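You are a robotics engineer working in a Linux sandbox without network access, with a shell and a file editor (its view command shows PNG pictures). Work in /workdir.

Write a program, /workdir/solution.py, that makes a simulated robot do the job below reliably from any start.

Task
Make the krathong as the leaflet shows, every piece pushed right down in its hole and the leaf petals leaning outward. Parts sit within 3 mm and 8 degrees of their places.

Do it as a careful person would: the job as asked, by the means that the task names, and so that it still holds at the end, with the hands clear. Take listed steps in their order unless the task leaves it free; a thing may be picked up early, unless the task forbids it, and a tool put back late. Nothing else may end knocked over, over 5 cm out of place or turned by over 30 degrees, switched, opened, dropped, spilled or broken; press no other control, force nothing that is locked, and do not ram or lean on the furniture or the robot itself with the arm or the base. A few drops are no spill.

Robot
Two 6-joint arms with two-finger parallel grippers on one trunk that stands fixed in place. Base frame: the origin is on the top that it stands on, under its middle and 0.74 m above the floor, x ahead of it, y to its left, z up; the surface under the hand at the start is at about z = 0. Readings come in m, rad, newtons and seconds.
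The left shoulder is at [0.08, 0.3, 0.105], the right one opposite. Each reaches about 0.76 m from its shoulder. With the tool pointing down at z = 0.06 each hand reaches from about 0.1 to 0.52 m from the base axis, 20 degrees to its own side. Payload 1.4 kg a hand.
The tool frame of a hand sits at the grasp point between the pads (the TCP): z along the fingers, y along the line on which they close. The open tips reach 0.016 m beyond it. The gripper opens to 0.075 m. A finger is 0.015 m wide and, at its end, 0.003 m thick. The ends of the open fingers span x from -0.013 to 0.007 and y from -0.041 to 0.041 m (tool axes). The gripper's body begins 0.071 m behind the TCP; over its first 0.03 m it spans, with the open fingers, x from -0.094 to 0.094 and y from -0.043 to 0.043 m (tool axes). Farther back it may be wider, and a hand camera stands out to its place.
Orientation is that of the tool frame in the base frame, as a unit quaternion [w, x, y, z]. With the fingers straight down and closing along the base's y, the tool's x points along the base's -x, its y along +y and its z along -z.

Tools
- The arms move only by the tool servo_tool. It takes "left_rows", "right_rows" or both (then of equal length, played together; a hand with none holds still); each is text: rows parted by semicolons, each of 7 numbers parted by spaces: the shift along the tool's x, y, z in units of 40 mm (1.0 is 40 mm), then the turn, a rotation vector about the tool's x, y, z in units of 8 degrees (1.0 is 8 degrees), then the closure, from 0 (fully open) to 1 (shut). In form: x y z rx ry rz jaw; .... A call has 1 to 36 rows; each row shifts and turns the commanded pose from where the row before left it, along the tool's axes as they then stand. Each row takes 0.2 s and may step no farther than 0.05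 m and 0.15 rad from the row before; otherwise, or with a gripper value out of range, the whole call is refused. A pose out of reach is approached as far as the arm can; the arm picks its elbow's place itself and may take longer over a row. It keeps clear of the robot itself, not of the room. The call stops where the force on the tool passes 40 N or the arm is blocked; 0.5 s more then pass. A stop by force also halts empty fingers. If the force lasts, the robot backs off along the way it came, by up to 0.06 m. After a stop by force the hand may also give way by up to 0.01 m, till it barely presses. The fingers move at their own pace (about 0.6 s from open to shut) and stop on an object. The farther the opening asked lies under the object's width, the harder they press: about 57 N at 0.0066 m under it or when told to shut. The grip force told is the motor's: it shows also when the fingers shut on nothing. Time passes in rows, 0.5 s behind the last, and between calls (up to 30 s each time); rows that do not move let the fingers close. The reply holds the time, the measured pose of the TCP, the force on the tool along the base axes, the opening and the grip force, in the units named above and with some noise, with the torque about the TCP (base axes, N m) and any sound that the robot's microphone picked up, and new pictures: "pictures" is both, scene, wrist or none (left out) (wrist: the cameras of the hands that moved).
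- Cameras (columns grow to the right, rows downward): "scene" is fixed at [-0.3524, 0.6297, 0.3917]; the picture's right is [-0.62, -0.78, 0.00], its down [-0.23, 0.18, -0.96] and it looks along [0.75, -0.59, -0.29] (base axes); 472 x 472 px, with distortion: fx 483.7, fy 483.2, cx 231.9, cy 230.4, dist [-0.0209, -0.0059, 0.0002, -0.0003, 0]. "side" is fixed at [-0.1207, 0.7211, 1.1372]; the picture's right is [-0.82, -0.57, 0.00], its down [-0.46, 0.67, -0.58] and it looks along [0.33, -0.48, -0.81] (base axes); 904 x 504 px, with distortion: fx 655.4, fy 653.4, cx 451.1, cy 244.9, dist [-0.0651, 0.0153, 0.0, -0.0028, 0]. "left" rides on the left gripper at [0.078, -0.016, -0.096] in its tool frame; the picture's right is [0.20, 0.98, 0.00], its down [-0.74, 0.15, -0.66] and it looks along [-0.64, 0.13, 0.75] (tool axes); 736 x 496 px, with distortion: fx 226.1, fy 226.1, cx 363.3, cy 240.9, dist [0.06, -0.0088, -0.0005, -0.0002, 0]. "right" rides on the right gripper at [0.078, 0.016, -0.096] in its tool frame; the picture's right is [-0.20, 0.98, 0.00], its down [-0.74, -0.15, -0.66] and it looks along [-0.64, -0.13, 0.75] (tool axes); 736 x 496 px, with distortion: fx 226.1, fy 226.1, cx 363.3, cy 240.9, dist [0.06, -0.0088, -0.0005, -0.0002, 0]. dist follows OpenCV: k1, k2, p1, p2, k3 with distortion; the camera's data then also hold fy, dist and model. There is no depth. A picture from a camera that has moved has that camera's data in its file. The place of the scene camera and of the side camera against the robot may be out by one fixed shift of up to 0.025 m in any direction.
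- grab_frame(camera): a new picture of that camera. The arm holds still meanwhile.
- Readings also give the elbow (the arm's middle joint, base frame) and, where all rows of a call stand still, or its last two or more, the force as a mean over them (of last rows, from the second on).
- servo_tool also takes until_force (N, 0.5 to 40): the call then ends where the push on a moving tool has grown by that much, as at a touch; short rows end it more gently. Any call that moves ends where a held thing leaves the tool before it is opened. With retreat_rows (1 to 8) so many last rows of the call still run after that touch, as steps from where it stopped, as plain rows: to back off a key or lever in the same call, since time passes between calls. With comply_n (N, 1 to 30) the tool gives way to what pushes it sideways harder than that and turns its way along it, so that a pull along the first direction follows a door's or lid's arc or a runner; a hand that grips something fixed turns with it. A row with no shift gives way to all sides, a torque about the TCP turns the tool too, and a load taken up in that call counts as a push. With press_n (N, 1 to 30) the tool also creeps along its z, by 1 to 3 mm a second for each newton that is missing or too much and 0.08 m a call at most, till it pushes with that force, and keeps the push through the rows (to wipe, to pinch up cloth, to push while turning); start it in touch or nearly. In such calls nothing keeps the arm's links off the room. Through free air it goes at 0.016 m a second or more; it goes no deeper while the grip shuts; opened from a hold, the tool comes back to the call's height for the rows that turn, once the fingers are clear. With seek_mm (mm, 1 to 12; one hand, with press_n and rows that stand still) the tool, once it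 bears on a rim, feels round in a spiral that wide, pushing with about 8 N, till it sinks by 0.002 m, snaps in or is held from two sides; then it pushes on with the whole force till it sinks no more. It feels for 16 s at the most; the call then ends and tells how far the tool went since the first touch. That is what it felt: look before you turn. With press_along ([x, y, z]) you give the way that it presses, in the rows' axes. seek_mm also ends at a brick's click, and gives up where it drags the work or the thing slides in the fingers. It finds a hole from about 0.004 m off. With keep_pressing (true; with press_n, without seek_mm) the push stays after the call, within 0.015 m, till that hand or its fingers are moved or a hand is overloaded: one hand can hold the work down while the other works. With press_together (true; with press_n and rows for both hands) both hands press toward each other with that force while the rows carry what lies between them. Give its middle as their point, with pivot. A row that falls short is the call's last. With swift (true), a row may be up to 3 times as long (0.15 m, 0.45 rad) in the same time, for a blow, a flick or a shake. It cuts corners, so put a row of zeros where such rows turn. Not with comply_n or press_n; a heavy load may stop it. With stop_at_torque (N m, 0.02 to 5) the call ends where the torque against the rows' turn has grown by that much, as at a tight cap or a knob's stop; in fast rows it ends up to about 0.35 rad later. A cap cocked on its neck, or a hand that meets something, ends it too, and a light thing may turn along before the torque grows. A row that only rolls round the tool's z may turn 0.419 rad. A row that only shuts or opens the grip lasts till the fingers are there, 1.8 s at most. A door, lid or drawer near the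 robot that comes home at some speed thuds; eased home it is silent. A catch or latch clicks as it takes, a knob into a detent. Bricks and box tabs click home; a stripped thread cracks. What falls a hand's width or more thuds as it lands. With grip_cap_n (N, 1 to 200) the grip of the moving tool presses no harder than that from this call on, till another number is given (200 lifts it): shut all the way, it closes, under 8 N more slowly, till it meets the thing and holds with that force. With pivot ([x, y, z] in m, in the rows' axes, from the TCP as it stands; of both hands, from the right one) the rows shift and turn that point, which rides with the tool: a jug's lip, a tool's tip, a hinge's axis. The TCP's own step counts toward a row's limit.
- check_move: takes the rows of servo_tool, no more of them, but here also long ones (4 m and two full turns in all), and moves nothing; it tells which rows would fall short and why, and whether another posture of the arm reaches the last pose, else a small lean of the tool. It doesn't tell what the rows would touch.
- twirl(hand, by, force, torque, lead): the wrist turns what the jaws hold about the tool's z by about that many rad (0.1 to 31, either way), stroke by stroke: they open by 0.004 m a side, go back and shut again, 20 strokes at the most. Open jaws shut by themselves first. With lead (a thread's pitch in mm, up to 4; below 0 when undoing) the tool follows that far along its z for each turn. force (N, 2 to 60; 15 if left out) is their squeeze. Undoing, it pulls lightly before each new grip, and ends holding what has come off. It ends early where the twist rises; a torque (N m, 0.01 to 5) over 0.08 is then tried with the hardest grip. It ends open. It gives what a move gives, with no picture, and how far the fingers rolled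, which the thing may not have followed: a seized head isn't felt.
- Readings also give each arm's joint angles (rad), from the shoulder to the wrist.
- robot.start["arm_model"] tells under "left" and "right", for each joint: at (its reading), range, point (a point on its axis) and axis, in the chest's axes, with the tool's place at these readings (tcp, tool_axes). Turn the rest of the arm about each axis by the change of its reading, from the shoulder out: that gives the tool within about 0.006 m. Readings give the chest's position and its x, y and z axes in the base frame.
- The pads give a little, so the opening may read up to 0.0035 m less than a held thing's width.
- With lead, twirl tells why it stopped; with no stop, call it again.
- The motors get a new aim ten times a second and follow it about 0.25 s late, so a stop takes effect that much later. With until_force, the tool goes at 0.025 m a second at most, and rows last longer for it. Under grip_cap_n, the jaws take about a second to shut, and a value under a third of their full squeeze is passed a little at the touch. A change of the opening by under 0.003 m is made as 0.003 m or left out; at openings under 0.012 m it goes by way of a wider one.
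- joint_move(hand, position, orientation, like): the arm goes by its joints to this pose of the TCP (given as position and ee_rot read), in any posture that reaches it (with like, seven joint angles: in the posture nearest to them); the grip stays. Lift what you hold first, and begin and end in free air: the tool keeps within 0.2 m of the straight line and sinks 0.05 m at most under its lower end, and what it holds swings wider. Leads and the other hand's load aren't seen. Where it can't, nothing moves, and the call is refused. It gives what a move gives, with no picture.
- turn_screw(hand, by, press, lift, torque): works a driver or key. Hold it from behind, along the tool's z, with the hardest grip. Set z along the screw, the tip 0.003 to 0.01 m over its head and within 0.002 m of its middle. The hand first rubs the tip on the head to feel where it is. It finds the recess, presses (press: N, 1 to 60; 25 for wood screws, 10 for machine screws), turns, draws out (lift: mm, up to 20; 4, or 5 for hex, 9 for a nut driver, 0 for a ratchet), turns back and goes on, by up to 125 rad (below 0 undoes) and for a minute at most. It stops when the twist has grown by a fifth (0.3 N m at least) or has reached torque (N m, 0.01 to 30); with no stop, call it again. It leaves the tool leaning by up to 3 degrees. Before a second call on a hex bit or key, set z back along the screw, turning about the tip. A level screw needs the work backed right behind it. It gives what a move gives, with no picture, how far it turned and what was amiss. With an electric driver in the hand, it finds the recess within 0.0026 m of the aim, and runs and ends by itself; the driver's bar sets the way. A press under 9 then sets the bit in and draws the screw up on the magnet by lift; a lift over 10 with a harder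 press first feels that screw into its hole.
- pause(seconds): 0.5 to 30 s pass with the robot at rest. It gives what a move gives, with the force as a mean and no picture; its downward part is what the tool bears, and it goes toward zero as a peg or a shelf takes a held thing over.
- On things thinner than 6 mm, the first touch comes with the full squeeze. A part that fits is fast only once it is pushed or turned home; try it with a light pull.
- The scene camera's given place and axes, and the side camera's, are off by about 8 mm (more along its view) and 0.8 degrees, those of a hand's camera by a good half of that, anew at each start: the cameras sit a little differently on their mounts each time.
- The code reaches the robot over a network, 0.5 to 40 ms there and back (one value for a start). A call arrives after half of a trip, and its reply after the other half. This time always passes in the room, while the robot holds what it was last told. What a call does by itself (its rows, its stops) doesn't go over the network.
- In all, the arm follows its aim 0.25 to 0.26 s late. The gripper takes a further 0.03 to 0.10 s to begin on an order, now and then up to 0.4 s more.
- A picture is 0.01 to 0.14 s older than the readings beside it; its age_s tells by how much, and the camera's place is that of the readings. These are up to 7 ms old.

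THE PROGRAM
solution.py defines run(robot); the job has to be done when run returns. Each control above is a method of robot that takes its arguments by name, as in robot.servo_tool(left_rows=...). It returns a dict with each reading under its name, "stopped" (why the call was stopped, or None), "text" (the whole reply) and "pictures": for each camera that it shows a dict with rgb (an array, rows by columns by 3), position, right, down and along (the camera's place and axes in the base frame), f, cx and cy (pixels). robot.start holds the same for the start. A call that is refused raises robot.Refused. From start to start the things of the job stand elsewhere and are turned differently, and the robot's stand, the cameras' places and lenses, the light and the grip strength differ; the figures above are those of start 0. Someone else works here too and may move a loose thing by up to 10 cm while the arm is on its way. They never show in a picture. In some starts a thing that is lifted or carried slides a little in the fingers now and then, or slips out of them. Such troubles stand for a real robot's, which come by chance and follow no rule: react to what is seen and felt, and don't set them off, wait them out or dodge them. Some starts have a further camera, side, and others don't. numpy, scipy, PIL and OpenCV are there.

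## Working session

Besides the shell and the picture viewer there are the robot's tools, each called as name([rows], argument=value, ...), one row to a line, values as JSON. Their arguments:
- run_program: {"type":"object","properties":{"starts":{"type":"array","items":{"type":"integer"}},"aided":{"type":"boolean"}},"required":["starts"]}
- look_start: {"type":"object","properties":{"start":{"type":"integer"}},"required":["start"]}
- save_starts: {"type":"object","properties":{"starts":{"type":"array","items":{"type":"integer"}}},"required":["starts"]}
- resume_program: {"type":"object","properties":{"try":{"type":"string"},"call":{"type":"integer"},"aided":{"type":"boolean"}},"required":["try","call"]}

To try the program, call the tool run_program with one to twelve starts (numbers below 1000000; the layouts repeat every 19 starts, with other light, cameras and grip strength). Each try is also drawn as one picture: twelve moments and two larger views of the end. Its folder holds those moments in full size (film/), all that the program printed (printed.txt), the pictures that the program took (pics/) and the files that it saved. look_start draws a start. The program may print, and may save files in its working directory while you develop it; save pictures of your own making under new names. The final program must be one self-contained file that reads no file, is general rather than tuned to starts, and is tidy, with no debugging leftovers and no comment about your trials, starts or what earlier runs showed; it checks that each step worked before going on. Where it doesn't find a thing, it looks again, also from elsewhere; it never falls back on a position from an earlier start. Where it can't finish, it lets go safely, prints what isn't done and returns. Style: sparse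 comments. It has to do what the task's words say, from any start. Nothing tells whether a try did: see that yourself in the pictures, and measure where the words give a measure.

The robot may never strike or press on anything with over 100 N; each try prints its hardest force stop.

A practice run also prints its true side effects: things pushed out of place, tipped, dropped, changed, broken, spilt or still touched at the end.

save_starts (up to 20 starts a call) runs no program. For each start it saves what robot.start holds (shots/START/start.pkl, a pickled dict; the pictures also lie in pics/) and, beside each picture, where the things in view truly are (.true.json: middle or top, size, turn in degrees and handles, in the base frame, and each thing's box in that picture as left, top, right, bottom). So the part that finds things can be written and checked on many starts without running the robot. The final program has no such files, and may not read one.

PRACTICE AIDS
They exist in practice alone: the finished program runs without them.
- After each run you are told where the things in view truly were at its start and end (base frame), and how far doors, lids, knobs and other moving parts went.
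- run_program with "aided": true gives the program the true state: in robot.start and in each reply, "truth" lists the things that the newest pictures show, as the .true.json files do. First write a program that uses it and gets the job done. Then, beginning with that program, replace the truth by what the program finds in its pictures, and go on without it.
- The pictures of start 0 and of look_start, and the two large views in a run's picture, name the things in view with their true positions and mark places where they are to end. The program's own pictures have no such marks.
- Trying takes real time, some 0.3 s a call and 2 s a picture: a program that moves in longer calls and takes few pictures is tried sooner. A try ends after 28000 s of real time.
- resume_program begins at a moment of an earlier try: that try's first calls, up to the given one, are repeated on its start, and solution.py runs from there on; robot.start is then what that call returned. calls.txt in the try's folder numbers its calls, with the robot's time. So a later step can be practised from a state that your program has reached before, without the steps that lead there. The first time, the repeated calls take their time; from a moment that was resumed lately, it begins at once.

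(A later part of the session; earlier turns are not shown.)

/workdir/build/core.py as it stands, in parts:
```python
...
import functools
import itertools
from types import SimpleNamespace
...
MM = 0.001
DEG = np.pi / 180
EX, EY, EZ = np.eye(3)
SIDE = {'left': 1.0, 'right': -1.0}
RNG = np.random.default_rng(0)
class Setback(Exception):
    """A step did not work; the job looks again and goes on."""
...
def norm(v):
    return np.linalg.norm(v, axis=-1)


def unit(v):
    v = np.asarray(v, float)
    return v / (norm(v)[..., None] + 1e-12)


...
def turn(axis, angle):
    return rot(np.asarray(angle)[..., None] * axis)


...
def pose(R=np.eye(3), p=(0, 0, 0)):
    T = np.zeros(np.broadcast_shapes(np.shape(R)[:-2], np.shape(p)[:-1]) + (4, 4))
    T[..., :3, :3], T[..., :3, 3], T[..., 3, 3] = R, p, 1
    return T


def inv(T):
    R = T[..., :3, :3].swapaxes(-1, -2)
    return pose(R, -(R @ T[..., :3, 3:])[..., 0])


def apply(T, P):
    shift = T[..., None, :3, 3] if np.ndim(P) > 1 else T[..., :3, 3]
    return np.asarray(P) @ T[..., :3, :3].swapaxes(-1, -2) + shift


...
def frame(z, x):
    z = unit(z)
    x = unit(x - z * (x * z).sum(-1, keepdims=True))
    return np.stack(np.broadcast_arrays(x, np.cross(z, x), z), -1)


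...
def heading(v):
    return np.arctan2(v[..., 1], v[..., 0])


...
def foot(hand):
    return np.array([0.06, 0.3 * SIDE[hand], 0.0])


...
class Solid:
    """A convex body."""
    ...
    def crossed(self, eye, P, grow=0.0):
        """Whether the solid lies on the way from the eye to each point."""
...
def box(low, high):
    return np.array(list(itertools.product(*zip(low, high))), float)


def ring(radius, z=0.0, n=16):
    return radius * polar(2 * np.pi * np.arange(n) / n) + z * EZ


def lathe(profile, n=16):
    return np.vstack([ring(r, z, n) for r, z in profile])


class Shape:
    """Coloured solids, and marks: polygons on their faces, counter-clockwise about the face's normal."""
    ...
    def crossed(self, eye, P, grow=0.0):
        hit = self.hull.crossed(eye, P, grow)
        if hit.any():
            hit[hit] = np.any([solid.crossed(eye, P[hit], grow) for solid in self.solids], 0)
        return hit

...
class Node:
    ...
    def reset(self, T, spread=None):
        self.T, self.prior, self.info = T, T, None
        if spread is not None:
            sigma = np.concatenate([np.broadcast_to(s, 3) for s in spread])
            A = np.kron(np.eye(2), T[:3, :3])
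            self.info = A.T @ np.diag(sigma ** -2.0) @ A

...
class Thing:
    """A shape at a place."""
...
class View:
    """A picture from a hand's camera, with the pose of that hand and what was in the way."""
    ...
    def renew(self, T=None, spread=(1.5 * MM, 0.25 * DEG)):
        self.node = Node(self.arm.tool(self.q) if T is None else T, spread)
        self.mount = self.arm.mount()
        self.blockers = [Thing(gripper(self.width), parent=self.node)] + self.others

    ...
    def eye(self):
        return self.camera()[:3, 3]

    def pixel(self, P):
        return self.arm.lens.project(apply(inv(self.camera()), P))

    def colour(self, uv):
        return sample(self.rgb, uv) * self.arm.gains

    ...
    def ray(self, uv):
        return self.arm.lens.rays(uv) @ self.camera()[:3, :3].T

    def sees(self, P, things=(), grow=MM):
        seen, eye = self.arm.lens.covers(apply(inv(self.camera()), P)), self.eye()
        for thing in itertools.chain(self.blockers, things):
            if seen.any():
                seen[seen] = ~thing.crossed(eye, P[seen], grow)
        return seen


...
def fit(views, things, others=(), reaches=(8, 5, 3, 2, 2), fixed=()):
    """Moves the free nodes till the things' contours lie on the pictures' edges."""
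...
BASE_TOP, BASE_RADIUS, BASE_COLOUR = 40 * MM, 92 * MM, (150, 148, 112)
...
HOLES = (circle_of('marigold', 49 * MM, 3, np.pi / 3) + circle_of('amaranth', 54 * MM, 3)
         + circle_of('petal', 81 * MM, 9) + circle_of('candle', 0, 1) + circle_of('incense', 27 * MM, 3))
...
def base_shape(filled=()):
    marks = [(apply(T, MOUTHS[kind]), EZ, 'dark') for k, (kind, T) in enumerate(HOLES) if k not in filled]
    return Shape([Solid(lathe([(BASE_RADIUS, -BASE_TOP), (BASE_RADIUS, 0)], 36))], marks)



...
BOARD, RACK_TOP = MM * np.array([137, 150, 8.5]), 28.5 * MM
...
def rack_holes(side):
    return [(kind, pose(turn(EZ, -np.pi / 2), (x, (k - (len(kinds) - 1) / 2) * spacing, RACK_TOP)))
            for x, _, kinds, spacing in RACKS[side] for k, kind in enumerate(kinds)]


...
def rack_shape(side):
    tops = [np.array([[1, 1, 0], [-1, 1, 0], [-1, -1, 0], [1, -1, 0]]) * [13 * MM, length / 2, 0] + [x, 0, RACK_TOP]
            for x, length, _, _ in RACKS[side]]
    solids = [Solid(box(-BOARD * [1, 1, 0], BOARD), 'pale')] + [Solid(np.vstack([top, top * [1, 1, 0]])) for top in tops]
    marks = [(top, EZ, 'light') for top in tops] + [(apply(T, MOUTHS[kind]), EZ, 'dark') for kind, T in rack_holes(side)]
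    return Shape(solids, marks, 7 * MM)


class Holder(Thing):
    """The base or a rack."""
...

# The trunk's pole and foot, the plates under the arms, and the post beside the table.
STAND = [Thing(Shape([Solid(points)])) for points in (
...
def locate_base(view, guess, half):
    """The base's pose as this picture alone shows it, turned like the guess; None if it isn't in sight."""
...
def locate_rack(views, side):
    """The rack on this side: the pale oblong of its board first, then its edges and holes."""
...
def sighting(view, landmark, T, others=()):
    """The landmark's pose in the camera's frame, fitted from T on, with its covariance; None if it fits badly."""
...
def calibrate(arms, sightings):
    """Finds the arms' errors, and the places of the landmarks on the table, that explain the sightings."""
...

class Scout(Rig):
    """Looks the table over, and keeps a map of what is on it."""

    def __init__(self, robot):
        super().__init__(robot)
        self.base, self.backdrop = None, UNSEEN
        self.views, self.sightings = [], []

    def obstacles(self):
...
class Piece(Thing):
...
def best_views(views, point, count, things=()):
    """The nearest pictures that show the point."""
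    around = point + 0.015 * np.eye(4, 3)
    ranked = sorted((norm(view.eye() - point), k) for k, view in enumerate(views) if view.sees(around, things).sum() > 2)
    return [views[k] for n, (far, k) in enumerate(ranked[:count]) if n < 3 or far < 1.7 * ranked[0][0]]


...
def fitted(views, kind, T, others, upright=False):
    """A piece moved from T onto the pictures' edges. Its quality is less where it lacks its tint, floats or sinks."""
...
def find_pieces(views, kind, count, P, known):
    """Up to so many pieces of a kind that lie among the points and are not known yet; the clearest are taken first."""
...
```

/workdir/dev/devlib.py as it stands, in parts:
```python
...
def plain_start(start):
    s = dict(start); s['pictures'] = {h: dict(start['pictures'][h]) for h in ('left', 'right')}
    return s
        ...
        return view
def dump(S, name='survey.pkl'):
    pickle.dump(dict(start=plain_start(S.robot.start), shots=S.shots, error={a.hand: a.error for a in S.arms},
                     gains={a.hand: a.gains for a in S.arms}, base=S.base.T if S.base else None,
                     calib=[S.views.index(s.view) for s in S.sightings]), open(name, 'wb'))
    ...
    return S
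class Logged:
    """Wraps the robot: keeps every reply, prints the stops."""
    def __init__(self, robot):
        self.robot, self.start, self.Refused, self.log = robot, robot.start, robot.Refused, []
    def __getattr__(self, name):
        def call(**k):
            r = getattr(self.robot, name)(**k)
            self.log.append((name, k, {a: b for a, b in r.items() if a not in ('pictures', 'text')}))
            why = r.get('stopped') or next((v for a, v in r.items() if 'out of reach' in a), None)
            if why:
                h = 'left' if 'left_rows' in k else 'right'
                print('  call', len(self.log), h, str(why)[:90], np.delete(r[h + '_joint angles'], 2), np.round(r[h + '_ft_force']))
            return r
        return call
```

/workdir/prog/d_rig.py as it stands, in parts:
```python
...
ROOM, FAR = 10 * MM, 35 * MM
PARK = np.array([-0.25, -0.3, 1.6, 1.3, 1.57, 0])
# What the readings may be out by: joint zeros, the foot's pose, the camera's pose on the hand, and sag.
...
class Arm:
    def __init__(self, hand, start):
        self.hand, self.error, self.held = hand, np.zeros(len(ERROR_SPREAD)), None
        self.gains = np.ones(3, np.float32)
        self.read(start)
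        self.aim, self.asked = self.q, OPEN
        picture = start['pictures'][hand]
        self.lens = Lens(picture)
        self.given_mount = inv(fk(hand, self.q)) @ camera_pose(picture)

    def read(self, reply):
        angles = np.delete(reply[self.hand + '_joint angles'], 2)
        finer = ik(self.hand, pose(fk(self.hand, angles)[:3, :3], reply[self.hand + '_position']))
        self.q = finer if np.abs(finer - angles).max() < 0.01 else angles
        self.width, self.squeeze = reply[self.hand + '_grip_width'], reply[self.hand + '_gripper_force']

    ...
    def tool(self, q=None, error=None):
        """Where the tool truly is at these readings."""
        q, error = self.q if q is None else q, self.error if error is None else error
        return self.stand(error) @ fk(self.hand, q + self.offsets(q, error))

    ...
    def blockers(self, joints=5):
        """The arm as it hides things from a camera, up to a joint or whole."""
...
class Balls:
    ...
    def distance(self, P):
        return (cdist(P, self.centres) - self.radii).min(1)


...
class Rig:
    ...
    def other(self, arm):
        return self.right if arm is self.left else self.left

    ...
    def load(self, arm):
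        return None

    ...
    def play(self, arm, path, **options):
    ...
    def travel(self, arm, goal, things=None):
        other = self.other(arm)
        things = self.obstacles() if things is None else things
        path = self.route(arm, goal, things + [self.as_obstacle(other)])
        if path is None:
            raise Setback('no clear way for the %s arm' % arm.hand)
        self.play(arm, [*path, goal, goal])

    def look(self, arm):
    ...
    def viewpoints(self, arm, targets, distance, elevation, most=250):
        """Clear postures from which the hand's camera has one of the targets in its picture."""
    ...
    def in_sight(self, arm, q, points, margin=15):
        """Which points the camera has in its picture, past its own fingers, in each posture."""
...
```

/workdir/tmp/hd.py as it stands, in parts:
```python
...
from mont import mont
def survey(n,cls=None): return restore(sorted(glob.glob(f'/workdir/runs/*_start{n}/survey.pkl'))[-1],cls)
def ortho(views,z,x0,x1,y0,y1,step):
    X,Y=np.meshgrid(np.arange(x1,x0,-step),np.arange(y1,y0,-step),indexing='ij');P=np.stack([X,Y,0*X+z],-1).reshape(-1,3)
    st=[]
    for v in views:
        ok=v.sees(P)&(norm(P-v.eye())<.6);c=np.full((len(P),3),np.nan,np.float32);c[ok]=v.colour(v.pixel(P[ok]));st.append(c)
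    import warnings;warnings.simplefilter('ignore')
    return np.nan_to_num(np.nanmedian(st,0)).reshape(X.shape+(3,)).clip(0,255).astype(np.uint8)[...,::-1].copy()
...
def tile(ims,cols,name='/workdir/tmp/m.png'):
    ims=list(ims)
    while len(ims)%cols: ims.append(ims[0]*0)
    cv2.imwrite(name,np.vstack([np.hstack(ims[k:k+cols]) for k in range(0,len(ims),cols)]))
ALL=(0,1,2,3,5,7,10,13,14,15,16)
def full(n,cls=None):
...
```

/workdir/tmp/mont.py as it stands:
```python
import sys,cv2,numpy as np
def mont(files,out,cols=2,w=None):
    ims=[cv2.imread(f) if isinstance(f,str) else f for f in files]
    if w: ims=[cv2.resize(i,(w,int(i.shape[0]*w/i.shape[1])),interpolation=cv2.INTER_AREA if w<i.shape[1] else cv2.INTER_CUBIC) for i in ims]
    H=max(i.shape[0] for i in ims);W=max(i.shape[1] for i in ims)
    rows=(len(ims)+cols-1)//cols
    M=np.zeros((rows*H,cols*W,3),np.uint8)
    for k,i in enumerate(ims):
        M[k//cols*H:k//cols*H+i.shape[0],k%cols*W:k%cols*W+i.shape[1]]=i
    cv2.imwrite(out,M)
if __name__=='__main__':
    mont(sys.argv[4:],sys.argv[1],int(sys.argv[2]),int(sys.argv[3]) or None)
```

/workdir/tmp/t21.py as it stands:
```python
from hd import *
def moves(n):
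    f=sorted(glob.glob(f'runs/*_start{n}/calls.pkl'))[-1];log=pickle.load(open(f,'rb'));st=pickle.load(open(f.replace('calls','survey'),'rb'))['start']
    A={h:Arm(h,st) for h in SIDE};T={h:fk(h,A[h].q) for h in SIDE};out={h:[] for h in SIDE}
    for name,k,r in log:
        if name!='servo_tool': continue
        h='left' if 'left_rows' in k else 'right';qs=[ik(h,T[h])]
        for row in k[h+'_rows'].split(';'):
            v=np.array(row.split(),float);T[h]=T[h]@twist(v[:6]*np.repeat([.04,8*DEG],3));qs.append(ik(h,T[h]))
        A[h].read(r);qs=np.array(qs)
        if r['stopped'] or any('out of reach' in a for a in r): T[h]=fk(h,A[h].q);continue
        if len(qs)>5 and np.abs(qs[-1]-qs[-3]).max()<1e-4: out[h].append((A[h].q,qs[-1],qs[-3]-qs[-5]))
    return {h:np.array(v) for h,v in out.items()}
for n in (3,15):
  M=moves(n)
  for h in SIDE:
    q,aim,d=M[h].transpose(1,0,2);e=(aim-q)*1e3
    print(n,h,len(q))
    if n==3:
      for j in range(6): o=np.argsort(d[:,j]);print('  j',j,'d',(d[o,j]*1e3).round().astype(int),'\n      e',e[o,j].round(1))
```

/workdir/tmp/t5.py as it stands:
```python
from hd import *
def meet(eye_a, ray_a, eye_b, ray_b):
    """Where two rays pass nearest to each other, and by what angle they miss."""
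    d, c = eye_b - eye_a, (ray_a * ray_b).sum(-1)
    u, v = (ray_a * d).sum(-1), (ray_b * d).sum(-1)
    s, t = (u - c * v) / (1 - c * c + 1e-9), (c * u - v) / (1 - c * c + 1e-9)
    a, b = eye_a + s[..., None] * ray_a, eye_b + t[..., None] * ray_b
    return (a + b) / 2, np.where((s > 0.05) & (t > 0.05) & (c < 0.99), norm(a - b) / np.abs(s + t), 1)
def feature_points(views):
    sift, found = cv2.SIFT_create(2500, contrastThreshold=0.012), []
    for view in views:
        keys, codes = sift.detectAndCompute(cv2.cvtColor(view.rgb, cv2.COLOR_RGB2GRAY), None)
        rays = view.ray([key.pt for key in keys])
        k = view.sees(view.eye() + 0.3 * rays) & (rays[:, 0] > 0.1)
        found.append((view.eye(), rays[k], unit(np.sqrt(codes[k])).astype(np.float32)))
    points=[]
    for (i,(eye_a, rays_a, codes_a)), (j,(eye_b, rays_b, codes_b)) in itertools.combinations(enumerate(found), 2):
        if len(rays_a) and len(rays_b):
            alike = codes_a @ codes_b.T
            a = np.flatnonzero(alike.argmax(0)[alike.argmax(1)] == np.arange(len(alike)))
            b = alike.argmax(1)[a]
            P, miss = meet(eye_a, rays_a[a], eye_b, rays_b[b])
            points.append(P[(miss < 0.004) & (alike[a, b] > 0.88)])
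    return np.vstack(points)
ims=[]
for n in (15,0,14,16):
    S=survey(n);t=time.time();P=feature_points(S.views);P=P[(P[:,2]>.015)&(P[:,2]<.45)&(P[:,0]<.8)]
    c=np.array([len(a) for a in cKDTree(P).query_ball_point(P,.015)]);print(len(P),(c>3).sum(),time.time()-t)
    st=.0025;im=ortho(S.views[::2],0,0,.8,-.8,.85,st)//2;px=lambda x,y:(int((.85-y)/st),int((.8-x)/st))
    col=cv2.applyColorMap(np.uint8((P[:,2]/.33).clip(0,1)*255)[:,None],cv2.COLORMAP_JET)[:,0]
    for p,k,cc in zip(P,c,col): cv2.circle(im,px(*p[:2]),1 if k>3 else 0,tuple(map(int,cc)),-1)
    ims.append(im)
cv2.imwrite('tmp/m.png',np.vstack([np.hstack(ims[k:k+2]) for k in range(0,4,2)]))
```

```bash
cd /workdir; python - <<'E'
s=open('prog/e_see.py').read()
i=s.index('class Scout(Rig)')
s=s[:i]+'''def meet(eye_a, ray_a, eye_b, ray_b):
    """Where two rays pass nearest to each other, and by what angle they miss."""
    d, c = eye_b - eye_a, (ray_a * ray_b).sum(-1)
    u, v = (ray_a * d).sum(-1), (ray_b * d).sum(-1)
    s, t = (u - c * v) / (1 - c * c + 1e-9), (c * u - v) / (1 - c * c + 1e-9)
    a, b = eye_a + s[:, None] * ray_a, eye_b + t[:, None] * ray_b
    return (a + b) / 2, np.where((s > 0.05) & (t > 0.05) & (c < 0.99), norm(a - b) / np.abs(s + t), 1)


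def feature_points(views):
    """Places of the details ahead that two pictures have in common."""
    sift, found, points = cv2.SIFT_create(2500, contrastThreshold=0.012), [], [np.zeros((0, 3))]
    for view in views:
        keys, codes = sift.detectAndCompute(cv2.cvtColor(view.rgb, cv2.COLOR_RGB2GRAY), None)
        rays = view.ray([key.pt for key in keys])
        k = view.sees(view.eye() + 0.3 * rays) & (rays[:, 0] > 0.1)
        if k.any():
            found.append((view.eye(), rays[k], unit(np.sqrt(codes[k])).astype(np.float32)))
    for (eye_a, rays_a, codes_a), (eye_b, rays_b, codes_b) in itertools.combinations(found, 2):
        alike = codes_a @ codes_b.T
        a = np.flatnonzero(alike.argmax(0)[alike.argmax(1)] == np.arange(len(alike)))
        b = alike.argmax(1)[a]
        P, miss = meet(eye_a, rays_a[a], eye_b, rays_b[b])
        points.append(P[(miss < 0.004) & (alike[a, b] > 0.88)])
    return np.vstack(points)


def locate_leaflet(views):
    """The leaflet and the room behind it: a steep plane full of details that faces the robot."""
    P = feature_points(views)
    P = P[(np.abs(P - [0.6, 0, 0.2]) < [0.22, 0.6, 0.17]).all(1)]
    if len(P) < 60:
        return None
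    a, b, c = P[RNG.integers(len(P), size=(3, 4000))]
    normals = unit(np.cross(b - a, c - a))
    normals *= -np.sign(normals[:, :1])
    counts = [(np.abs((P - p) @ n) < 5 * MM).sum() * (n[0] < -0.6 and 0 < n[2] < 0.7) for p, n in zip(a, normals)]
    k = np.argmax(counts)
    P = P[np.abs((P - a[k]) @ normals[k]) < 6 * MM]
    if counts[k] < 50:
        return None
    normal = np.linalg.svd(P - P.mean(0), full_matrices=False)[2][2]
    T = pose(frame(normal * -np.sign(normal[0]), EZ), P.mean(0))
    P = apply(inv(T), P)
    P = P[cKDTree(P).query(P, 8)[0][:, -1] < 0.04]
    low, high = P[:, 1].min() - 0.03, P[:, 1].max() + 0.03
    ground = -T[2, 3] / T[2, 0]
    return Thing(Shape([Solid(box((ground, low, -0.2), (ground + 0.34, high, 3 * MM)))]), T)
'''
open('prog/e_see.py','w').write(s)

s=open('prog/c_model.py').read()
i=s.index("# The trunk's pole and foot")
s=s[:i]+'''def block(low, high, T=np.eye(4)):
    return Thing(Shape([Solid(box(low, high))]), T)


# The trunk's pole and foot, and the plates under the arms.
STAND = [Thing(Shape([Solid(lathe([(r, 0), (r, top)], 8) - 0.03 * EX)])) for r, top in ((0.025, 1), (0.055, 0.07))]
STAND += [block((0.025, y - 0.1, -0.01), (0.095, y + 0.1, 0.004)) for y in (-0.3, 0.3)]
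'''
open('prog/c_model.py','w').write(s)
s=open('prog/d_rig.py').read()
s=s.replace("PARK = np.array([-0.25, -0.3, 1.6, 1.3, 1.57, 0])","PARK = np.array([0, -0.35, 1.6, 1.3, 1.57, 0])")
open('prog/d_rig.py','w').write(s)
E
cat > prog/g_scout.py <<'E'


# ---------------------------------------------------------------- the map of the table

COUNTS = Counter(kind for kind, _ in HOLES)
HOLDER_PLAY = (2 * MM, 2 * MM, 0.3 * MM), (0.05 * DEG, 0.05 * DEG, 0.5 * DEG)


def post(y):
    return block((-0.5, y, 0), (0.3, 0.95, 1))


def lattice(low, high, step):
    return np.stack(np.meshgrid(*map(np.arange, low, high, np.broadcast_to(step, 3)), indexing='ij'), -1).reshape(-1, 3)


class Scout(Rig):
    """Looks the table over, and keeps a map of what is on it."""

    def __init__(self, robot):
        super().__init__(robot)
        self.base, self.racks, self.loose, self.seated = None, [], [], {}
        self.views, self.sightings = [], []
        # Where things may be before the cameras have shown them.
        self.backdrop = [post(0.47), block((0.47, -0.8, 0), (0.9, 0.7, 0.33))]
        self.unseen = [block((0.12, -0.8, 0), (0.7, 0.7, 0.15))]

    def holders(self):
        return [self.base] * bool(self.base) + self.racks

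    def things(self, but=None):
        return [thing for thing in self.holders() + list(self.seated.values()) + self.loose if thing is not but]

    def obstacles(self, but=None):
        return STAND + self.backdrop + self.unseen + self.things(but)

    def rise(self):
        for arm in self.arms:
            self.play(arm, arm.q - np.outer(np.linspace(0.05, 0.45, 6), np.eye(6)[1]))
        for arm in self.arms:
            self.travel(arm, PARK)

    def recalibrate(self):
        calibrate(self.arms, self.sightings)
        for view in self.views:
            view.renew()

    def balance(self, view, T):
        """Sets the camera's gains so that the base's top has its known colour."""
        P = apply(T, np.vstack([ring(r * MM, n=30) for r in range(12, 72, 5)]))
        view.arm.gains *= np.float32(BASE_COLOUR / np.median(view.colour(view.pixel(P[view.sees(P)])), 0))

    def study_base(self, arm, count=6):
        """Looks at the base from postures as unlike as can be, and learns the arm's errors from that."""
        postures = []
        for attempt in range(count + 8):
            guess = self.base.T if self.base else pose(p=(0.3, -0.02, BASE_TOP))
            q = self.viewpoints(arm, guess[:3, 3], (0.22, 0.32) if postures else (0.3, 0.35),
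                                (45 if postures else 62, 90))
            rim = apply(guess, ring(0.09 if postures else 0.17))
            worth = self.in_sight(arm, q, rim).mean(1) ** 3
            if postures:
                worth *= cdist(q, postures, w=[2, 2, 2, 1, 1, 0.4]).min(1)
            try:
                self.travel(arm, q[np.argmax(worth)])
            except Setback:
                continue
            view = self.look(arm)
            self.views.append(view)
            T = locate_base(view, guess, 0.15 if postures else 0.27)
            if T is None:
                continue
            base = self.base or Holder(base_shape(), HOLES, pose(turn(EZ, heading(T[:, 0])), [*T[:2, 3], BASE_TOP]))
            seen = sighting(view, base, T)
            if seen:
                if not postures:
                    self.balance(view, T)
                self.base = base
                postures.append(arm.q)
                self.sightings.append(seen)
                self.recalibrate()
            if len(postures) == count:
                return
        raise Setback('the base was not found')

    def survey(self, arm, points, count, distance, earlier=(), hiding=()):
        """Pictures that, with the earlier ones, show the points from several sides."""
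        def sharpness(rays):
            return np.minimum(distance[0] * 1.2 / norm(rays), 1) ** 1.5

        views = []
        for _ in range(count + 3):
            q = self.viewpoints(arm, points, distance, (35, 90)) if len(views) < count else []
            if not len(q):
                break
            eyes = (arm.tool(q) @ arm.mount())[:, :3, 3]
            rays = points - eyes[:, None]
            worth = self.in_sight(arm, q, points) * sharpness(rays)
            for thing in hiding:
                worth *= [~thing.crossed(eye, points) for eye in eyes]
            for view in [*earlier, *views]:
                old = points - view.eye()
                alike = np.exp(-(norm(unit(rays) - unit(old)) / 0.4) ** 2)
                worth *= 1 - view.sees(points) * sharpness(old) * (0.4 + 0.55 * alike)
            try:
                self.travel(arm, q[np.argmax(worth.sum(1))])
            except Setback:
                continue
            views.append(self.look(arm))
        return views

    def field(self, step, heights=(0.02, 0.021)):
        """Points over the table where pieces may be."""
        P = lattice((0.08, -0.72, heights[0]), (0.58, 0.66, heights[1]), step)
        for thing in self.backdrop[:3] if self.racks else ():
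            P = P[thing.distance(P * [1, 1, 0] + 5 * MM * EZ) > 0]
        return P[np.min([norm(P - foot(hand)) for hand in SIDE], 0) < 0.57]

    def sweep(self, arm, count, earlier=()):
        P = self.field(0.04)
        P = P[(P[:, 1] * SIDE[arm.hand] > -0.04) & (np.abs(norm(P - foot(arm.hand)) - 0.32) < 0.23)]
        views = self.survey(arm, P, count, (0.24, 0.34), earlier)
        self.travel(arm, PARK)
        return views

    def find_racks(self, views):
        racks = [locate_rack([view for view in views if view.arm is arm], arm.hand) for arm in self.arms]
        if None in racks:
            return False
        self.racks = racks
        edge = apply(racks[0].T, racks[0].shape.points)[:, 1].max()
        basket = block((BOARD[0] + 8 * MM, -0.25, 0), (0.45, BOARD[1], 0.15), racks[1].T)
        far = min(rack.T[0, 3] for rack in racks) + BOARD[0]
        self.backdrop = [post(edge + 0.12), basket, locate_leaflet(views) or block((far, -0.3, 0), (0.9, 0.4, 0.33))]
        return True

    def align(self, views, reaches=(5, 3, 2, 1.5)):
        """Fits the pictures' poses and the holders' to each other."""
        for holder in self.holders():
            holder.node.reset(holder.T, HOLDER_PLAY)
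        return fit(views, self.holders(), self.things(), reaches)

    def missing(self, kind):
        known = list(self.seated.values()) + [arm.held for arm in self.arms if arm.held] + self.loose
        return COUNTS[kind] - sum(piece.kind == kind and piece.sure for piece in known)

    def update(self, views, P):
        """Fits the map's pieces among the points to the pictures, and looks there for those that are missing."""
        tree = cKDTree(P)
        for piece in sorted(self.loose, key=lambda piece: -piece.quality):
            showing = best_views(views, piece.centre, 9, self.holders())
            if len(showing) > 1 and tree.query(piece.centre)[0] < 0.015:
                self.loose.remove(piece)
                piece = fitted(showing, piece.kind, piece.T, self.things(), piece.upright)
                self.loose += [piece] * piece.sure
        for kind in COUNTS:
            if self.missing(kind):
                self.loose += find_pieces(views, kind, self.missing(kind), P, self.things())
                doubtful = sorted((piece for piece in self.loose if piece.kind == kind and not piece.sure),
                                  key=lambda piece: -piece.quality)
                self.loose = [piece for piece in self.loose if piece not in doubtful[self.missing(kind):]]

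    def look_closer(self, spot, radius=0.06, count=4):
        """Takes new pictures of a place from near by, and maps it anew."""
        points = spot + ring(0.5 * radius, 0.01, 6)
        views = []
        for arm in sorted(self.arms, key=lambda arm: norm(foot(arm.hand) - spot)):
            if len(views) < 3:
                views += self.survey(arm, points, count, (0.1 + radius, 0.18 + radius), views, self.holders())
        if len(views) > 1:
            self.align(views)
            P = self.field((4 * MM, 4 * MM, 6 * MM), (4 * MM, 0.08))
            self.update(views, P[norm((P - spot)[:, :2]) < radius])

    def search(self, views):
        self.align(views, (8, 4, 2, 1.5))
        self.update(views, self.field((5 * MM, 5 * MM, 6 * MM), (4 * MM, 0.07)))
        self.unseen = []
        for piece in list(self.loose):
            if piece in self.loose and not piece.sure:
                self.look_closer(piece.centre)

    def look_around(self):
        self.rise()
        for arm in self.arms:
            self.study_base(arm)
            self.views += self.sweep(arm, 5)
        for _ in range(3):
            found = self.find_racks(self.views)
            for arm in self.arms:
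                self.views += self.sweep(arm, 4, self.views)
            if found:
                break
        else:
            raise Setback('the racks were not found')
        for _ in range(2):
            seen = (sighting(view, holder, holder.T) for view in self.views for holder in self.holders())
            self.sightings = [each for each in seen if each]
            self.recalibrate()
        self.find_racks(self.views)
        self.search(self.views)
E
sed -i 's/^import itertools$/import itertools\nfrom collections import Counter/' prog/a_kin.py
python - <<'E'
s=open('/workdir/dev/devlib.py').read()
i=s.index('def dump');j=s.index('class Logged')
s=s[:i]+'''def state(S):
    """The map as plain data."""
    return dict(start=plain_start(S.robot.start), error={a.hand: a.error for a in S.arms}, gains={a.hand: a.gains for a in S.arms},
                mount={a.hand: a.given_mount for a in S.arms},
                base=S.base.T if S.base else None, racks=[r.T for r in S.racks], backdrop=[(b.shape.points, b.T) for b in S.backdrop],
                loose=[(p.kind, p.T, p.quality, p.upright) for p in S.loose], seated={k: (p.kind, p.node.T) for k, p in S.seated.items()},
                held={a.hand: a.held and (a.held.kind, a.held.node.T, a.site) for a in S.arms},
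                q={a.hand: a.q for a in S.arms}, aim={a.hand: a.aim for a in S.arms}, asked={a.hand: a.asked for a in S.arms},
                extra={k: getattr(S, k) for k in getattr(S, 'KEEP', ())}, lag={a.hand: getattr(a, 'lag', None) for a in S.arms})
def set_state(S, d):
    for a in S.arms:
        a.error, a.gains, a.given_mount = d['error'][a.hand], d['gains'][a.hand], d['mount'][a.hand]
        a.q, a.aim, a.asked = d['q'][a.hand], d['aim'][a.hand], d['asked'][a.hand]
        if d['lag'][a.hand] is not None: a.lag = d['lag'][a.hand]
    S.base = C.Holder(C.base_shape(tuple(sorted(d['seated']))), C.HOLES, d['base']); S.unseen = []
    S.racks = [C.Holder(C.rack_shape(s), C.rack_holes(s), T) for s, T in zip(C.SIDE, d['racks'])]
    S.backdrop = [C.Thing(C.Shape([C.Solid(P)]), T) for P, T in d['backdrop']]; S.loose = []
    for kind, T, quality, upright in d['loose']:
        S.loose.append(C.Piece(kind, T)); S.loose[-1].quality, S.loose[-1].upright = quality, upright
    for k, (kind, T) in d['seated'].items():
        S.seated[k] = C.Piece(kind, T); S.seated[k].node.parent = S.base.node
    for k, v in d['extra'].items(): setattr(S, k, v)
def dump(S, name='map.pkl'):
    pickle.dump(dict(state(S), shots=S.shots, surveyed=len(S.views)), open(name, 'wb'))
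def replay(S, s):
    for a in S.arms: a.q, a.width = s['q'][a.hand], s['width'][a.hand]
    a = getattr(S, s['hand']); o = S.other(a)
    return C.View(a, cv2.imdecode(s['png'], 1), a.blockers(3) + o.blockers())
def restore(path, cls=None, views=True):
    d = pickle.load(open(path, 'rb'))
    class R: start = d['start']
    S = (cls or C.Scout)(R()); set_state(S, d); S.shots = d['shots']
    if views:
        V = [replay(S, s) for s in d['shots']]; S.views, S.later = V[:d['surveyed']], V[d['surveyed']:]
    for a in S.arms: a.q, a.width = d['q'][a.hand], d['asked'][a.hand]
    return S
'''+s[j:]
open('/workdir/dev/devlib.py','w').write(s)
E
sed -i 's/self.hand, self.error, self.held = hand, np.zeros(len(ERROR_SPREAD)), None/self.hand, self.error, self.held, self.site = hand, np.zeros(len(ERROR_SPREAD)), None, None/' prog/d_rig.py
cat > dev/survey.py <<'E'
from devlib import *
from core import *
class Dev(Recorder, Scout): pass
def run(robot):
    robot = Logged(robot); S = Dev(robot); t = time.time()
    try: S.look_around()
    except Exception: traceback.print_exc()
    dump(S); pickle.dump(robot.log, open("calls.pkl", "wb"))
    print(len(S.views), len(S.shots), 'missing', [S.missing(k) for k in COUNTS], len(S.loose), 'calls', len(robot.log), '%.0f s' % (time.time() - t))
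E
./mk.sh dev/survey.py; python -c "
import sys;sys.path.insert(0,'build');import core"
```

```text
v30111751
```

run_program(starts=[4,16])

```text
start 4: the program ran to its end; ended at 239 s after 93 calls; force stops 0; side effects: none; picture: runs/020_start4/film.png
truly, at the start (base frame, m): krathong base middle [0.314, -0.085, 0.02], turned -97.0 degrees; marigold flower middle [0.244, -0.293, 0.032], turned -139.0 degrees; marigold flower middle [0.158, -0.348, 0.023], turned 136.0 degrees; marigold flower middle [0.194, -0.444, 0.032], turned -72.0 degrees; globe amaranth flower middle [0.423, -0.257, 0.031], turned 10.0 degrees; globe amaranth flower middle [0.407, -0.478, 0.033], turned -170.0 degrees; globe amaranth flower middle [0.259, -0.418, 0.031], turned 94.0 degrees; folded leaf petal middle [0.141, 0.351, 0.009], turned 79.0 degrees; folded leaf petal middle [0.227, 0.245, 0.056], turned -90.0 degrees; folded leaf petal middle [0.174, 0.082, 0.012], turned 46.0 degrees; folded leaf petal middle [0.312, 0.33, 0.056], turned -90.0 degrees; folded leaf petal middle [0.267, 0.234, 0.013], turned -150.0 degrees; folded leaf petal middle [0.312, 0.16, 0.056], turned -90.0 degrees; folded leaf petal middle [0.385, 0.299, 0.033], turned -122.0 degrees; folded leaf petal middle [0.438, 0.232, 0.016], turned 162.0 degrees; folded leaf petal middle [0.317, 0.09, 0.011], turned 64.0 degrees
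truly, at the end (base frame, m): krathong base middle [0.314, -0.085, 0.02], turned -97.0 degrees; marigold flower middle [0.244, -0.293, 0.032], turned -139.0 degrees; marigold flower middle [0.158, -0.348, 0.023], turned 136.0 degrees; marigold flower middle [0.194, -0.444, 0.032], turned -72.0 degrees; globe amaranth flower middle [0.423, -0.257, 0.031], turned 10.0 degrees; globe amaranth flower middle [0.407, -0.478, 0.033], turned -170.0 degrees; globe amaranth flower middle [0.259, -0.418, 0.031], turned 94.0 degrees; folded leaf petal middle [0.141, 0.351, 0.009], turned 79.0 degrees; folded leaf petal middle [0.227, 0.245, 0.056], turned -90.0 degrees; folded leaf petal middle [0.174, 0.082, 0.012], turned 46.0 degrees; folded leaf petal middle [0.312, 0.33, 0.056], turned -90.0 degrees; folded leaf petal middle [0.267, 0.234, 0.013], turned -150.0 degrees; folded leaf petal middle [0.312, 0.16, 0.056], turned -90.0 degrees; folded leaf petal middle [0.385, 0.299, 0.033], turned -122.0 degrees; folded leaf petal middle [0.438, 0.232, 0.016], turned 162.0 degrees; folded leaf petal middle [0.317, 0.09, 0.011], turned 64.0 degrees
30 30 missing [np.int64(0), np.int64(0), np.int64(0), np.int64(0), np.int64(0)] 19 calls 93 210 s

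start 16: the program ran to its end; ended at 221 s after 81 calls; force stops 0; side effects: none; picture: runs/020_start16/film.png
truly, at the start (base frame, m): krathong base middle [0.315, -0.129, 0.02], turned -1.0 degrees; marigold flower middle [0.365, -0.536, 0.032], turned -15.0 degrees; marigold flower middle [0.114, -0.439, 0.023], turned -45.0 degrees; marigold flower middle [0.135, -0.507, 0.014], turned -164.0 degrees; globe amaranth flower middle [0.46, -0.164, 0.022], turned -117.0 degrees; globe amaranth flower middle [0.397, -0.436, 0.031], turned -162.0 degrees; globe amaranth flower middle [0.462, -0.545, 0.031], turned -8.0 degrees; folded leaf petal middle [0.226, 0.311, 0.02], turned -67.0 degrees; folded leaf petal middle [0.184, 0.145, 0.005], turned 165.0 degrees; folded leaf petal middle [0.273, 0.107, 0.056], turned -90.0 degrees; folded leaf petal middle [0.384, 0.334, 0.016], turned -158.0 degrees; folded leaf petal middle [0.368, 0.215, 0.032], turned 90.0 degrees; folded leaf petal middle [0.338, 0.042, 0.019], turned 158.0 degrees; folded leaf petal middle [0.507, 0.309, 0.01], turned -83.0 degrees; folded leaf petal middle [0.443, 0.192, 0.056], turned -90.0 degrees; folded leaf petal middle [0.446, -0.004, 0.004], turned -172.0 degrees
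truly, at the end (base frame, m): krathong base middle [0.315, -0.129, 0.02], turned -1.0 degrees; marigold flower middle [0.365, -0.536, 0.032], turned -15.0 degrees; marigold flower middle [0.114, -0.439, 0.023], turned -45.0 degrees; marigold flower middle [0.135, -0.507, 0.014], turned -164.0 degrees; globe amaranth flower middle [0.46, -0.164, 0.022], turned -117.0 degrees; globe amaranth flower middle [0.397, -0.436, 0.031], turned -162.0 degrees; globe amaranth flower middle [0.462, -0.545, 0.031], turned -8.0 degrees; folded leaf petal middle [0.226, 0.311, 0.02], turned -67.0 degrees; folded leaf petal middle [0.184, 0.145, 0.005], turned 165.0 degrees; folded leaf petal middle [0.273, 0.107, 0.056], turned -90.0 degrees; folded leaf petal middle [0.384, 0.334, 0.016], turned -158.0 degrees; folded leaf petal middle [0.368, 0.215, 0.032], turned 90.0 degrees; folded leaf petal middle [0.338, 0.042, 0.019], turned 158.0 degrees; folded leaf petal middle [0.507, 0.309, 0.01], turned -83.0 degrees; folded leaf petal middle [0.443, 0.192, 0.056], turned -90.0 degrees; folded leaf petal middle [0.446, -0.004, 0.004], turned -172.0 degrees
30 30 missing [np.int64(0), np.int64(0), np.int64(0), np.int64(0), np.int64(0)] 19 calls 81 214 s
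```

```bash
cd /workdir; python - <<'E'
s=open('tmp/hd.py').read()
s=s[:s.index("ALL=(0,1")]
s=s.replace("def survey(n,cls=None): return restore(sorted(glob.glob(f'/workdir/runs/*_start{n}/survey.pkl'))[-1],cls)",
'''def load(n,cls=None,views=True): return restore(n if isinstance(n,str) else sorted(glob.glob(f'/workdir/runs/*_start{n}/map.pkl'))[-1],cls,views)''')
s+='''def top(S,st=.002,views=None):
    im=ortho(views or S.views[::2],.008,0,.75,-.75,.7,st);px=lambda P:np.int32(np.c_[(.7-P[:,1])/st,(.75-P[:,0])/st])
    for t in S.obstacles():
        for so in t.shape.solids:
            P=apply(t.T,so.points)
            if t in S.backdrop: P=P[P[:,2]<.02] if (P[:,2]<.02).sum()>2 and abs(t.T[2,2])>.99 else P[so.points[:,2]>-.01]
            cv2.polylines(im,[cv2.convexHull(px(P))],True,(255,255,0) if getattr(t,'sure',True) else (0,0,255),1)
    return im
'''
open('tmp/hd.py','w').write(s)
s=open('tmp/t21.py').read().replace("'survey'","'map'").replace("(3,15)","(4,16)").replace("n==3","n==4")
open('tmp/t21.py','w').write(s)
E
python tmp/t21.py; cd tmp; python -c "
from hd import *
tile([top(load(n)) for n in (4,16)],2)"
```

```text
4 left 16
  j 0 d [-177 -117  -55  -35  -11   -4   -3    0    1    4   26   31   37   44   58   59] 
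      e [ 2.7 -4.1 -0.4 -7.5 -4.2  1.4  0.6 -0.1  2.8 -2.   0.1  1.6 -1.3 -0.5  1.2  3.1]
  j 1 d [-197  -60  -35  -28  -27  -25  -10   -7   17   19   20   22   23   25   28   41] 
      e [ 2.5 -0.1 -2.5  0.4 -2.5 -6.7  1.   0.9  0.5 11.2  3.4  3.7 -0.   4.9  5.4  2. ]
  j 2 d [-45 -37 -22 -14 -14  -7  -6  -3   5   9  11  76  83 101 162 169] 
      e [ -7.8  -0.1 -13.1  -1.5  -4.6  -6.5  -8.5  -7.5  -1.5   4.1  -2.   -0.4  -1.7   5.4  -1.1   8.9]
  j 3 d [-144  -98  -55  -35  -21  -16  -11  -11   -8    0    4    9   15   20   21   39] 
      e [-14.2 -14.   -4.5   1.9  -2.1  -3.    2.8  -7.4  -1.5   9.    2.5   5.6   6.9   8.2   8.    5.6]
  j 4 d [-43 -26 -26 -25 -11 -10  -7  -5   0   2  18  25  28  32  35 143] 
      e [-6.6 -6.5 -8.  -7.2  2.2 -3.3 -3.4 -4.5 -2.4  0.7 -0.8 -1.5  1.3 -0.3  5.6  0.3]
  j 5 d [-238 -215 -156  -83  -57  -53   -4   -4    0   32   84  107  108  110  113  129] 
      e [ 3.3 -2.3 -7.8 -2.5  0.4 -2.8  2.5 -1.3  6.7 10.2  2.6  4.5  2.   0.3  8.9  5.1]
4 right 17
  j 0 d [-136 -117  -63  -48  -17   -2   -2   10   13   15   19   44   59   80   97  102  126] 
      e [-4.7 -8.3 -2.1 -0.1 -1.1  1.3 -4.9  5.6  6.1 -0.2  4.6  5.7 -2.1 12.7  1.8 -0.1  5.1]
  j 1 d [-80 -77 -50 -32 -30 -27 -27 -21 -19  -4  -1   1   2   6  14  47  80] 
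      e [-4.8 -8.6  2.  -0.1 -3.1 -6.5  0.5 -2.7  0.4  1.5 -4.8  1.6  4.6  2.9 10.   3.9 14.2]
  j 2 d [-78 -35 -31 -25  -1   4   6  11  14  30  36  36  38  77  98 134 189] 
      e [-20.2  -5.1 -18.7  -8.9  -5.4 -10.3  -1.7  -8.2  -2.9  -0.6   3.2  -0.4   0.6   3.6  -0.7   1.3   3.2]
  j 3 d [-160  -87  -79  -48  -33  -31  -28  -21  -10   -7   -6   -2    1   47   72   84  113] 
      e [-1.5 -3.4 -5.3  6.4 -1.9 -1.4 -1.7 -4.1  0.1  5.2  3.2  1.4  4.3 16.4 11.7 21.1 10.4]
  j 4 d [-78 -73 -68 -33 -24 -17 -14  -1  -1   1   4  12  14  15  21  23  67] 
      e [-3.9 -2.7 -1.9 -3.1 -5.2 -5.4  1.8 -2.5  3.1  3.1  6.6  7.4  4.4  3.6  0.9  5.9  6.2]
  j 5 d [-151 -149 -120  -76  -51  -13   -2   10   21   66   76   80   93  120  125  138  160] 
      e [-15.8  -6.6   0.6  -9.1   2.1  -5.4  -6.8   5.6  15.    6.3   2.1   9.6  13.9  -1.9   7.1   9.1   1.8]
16 left 18
16 right 18
```

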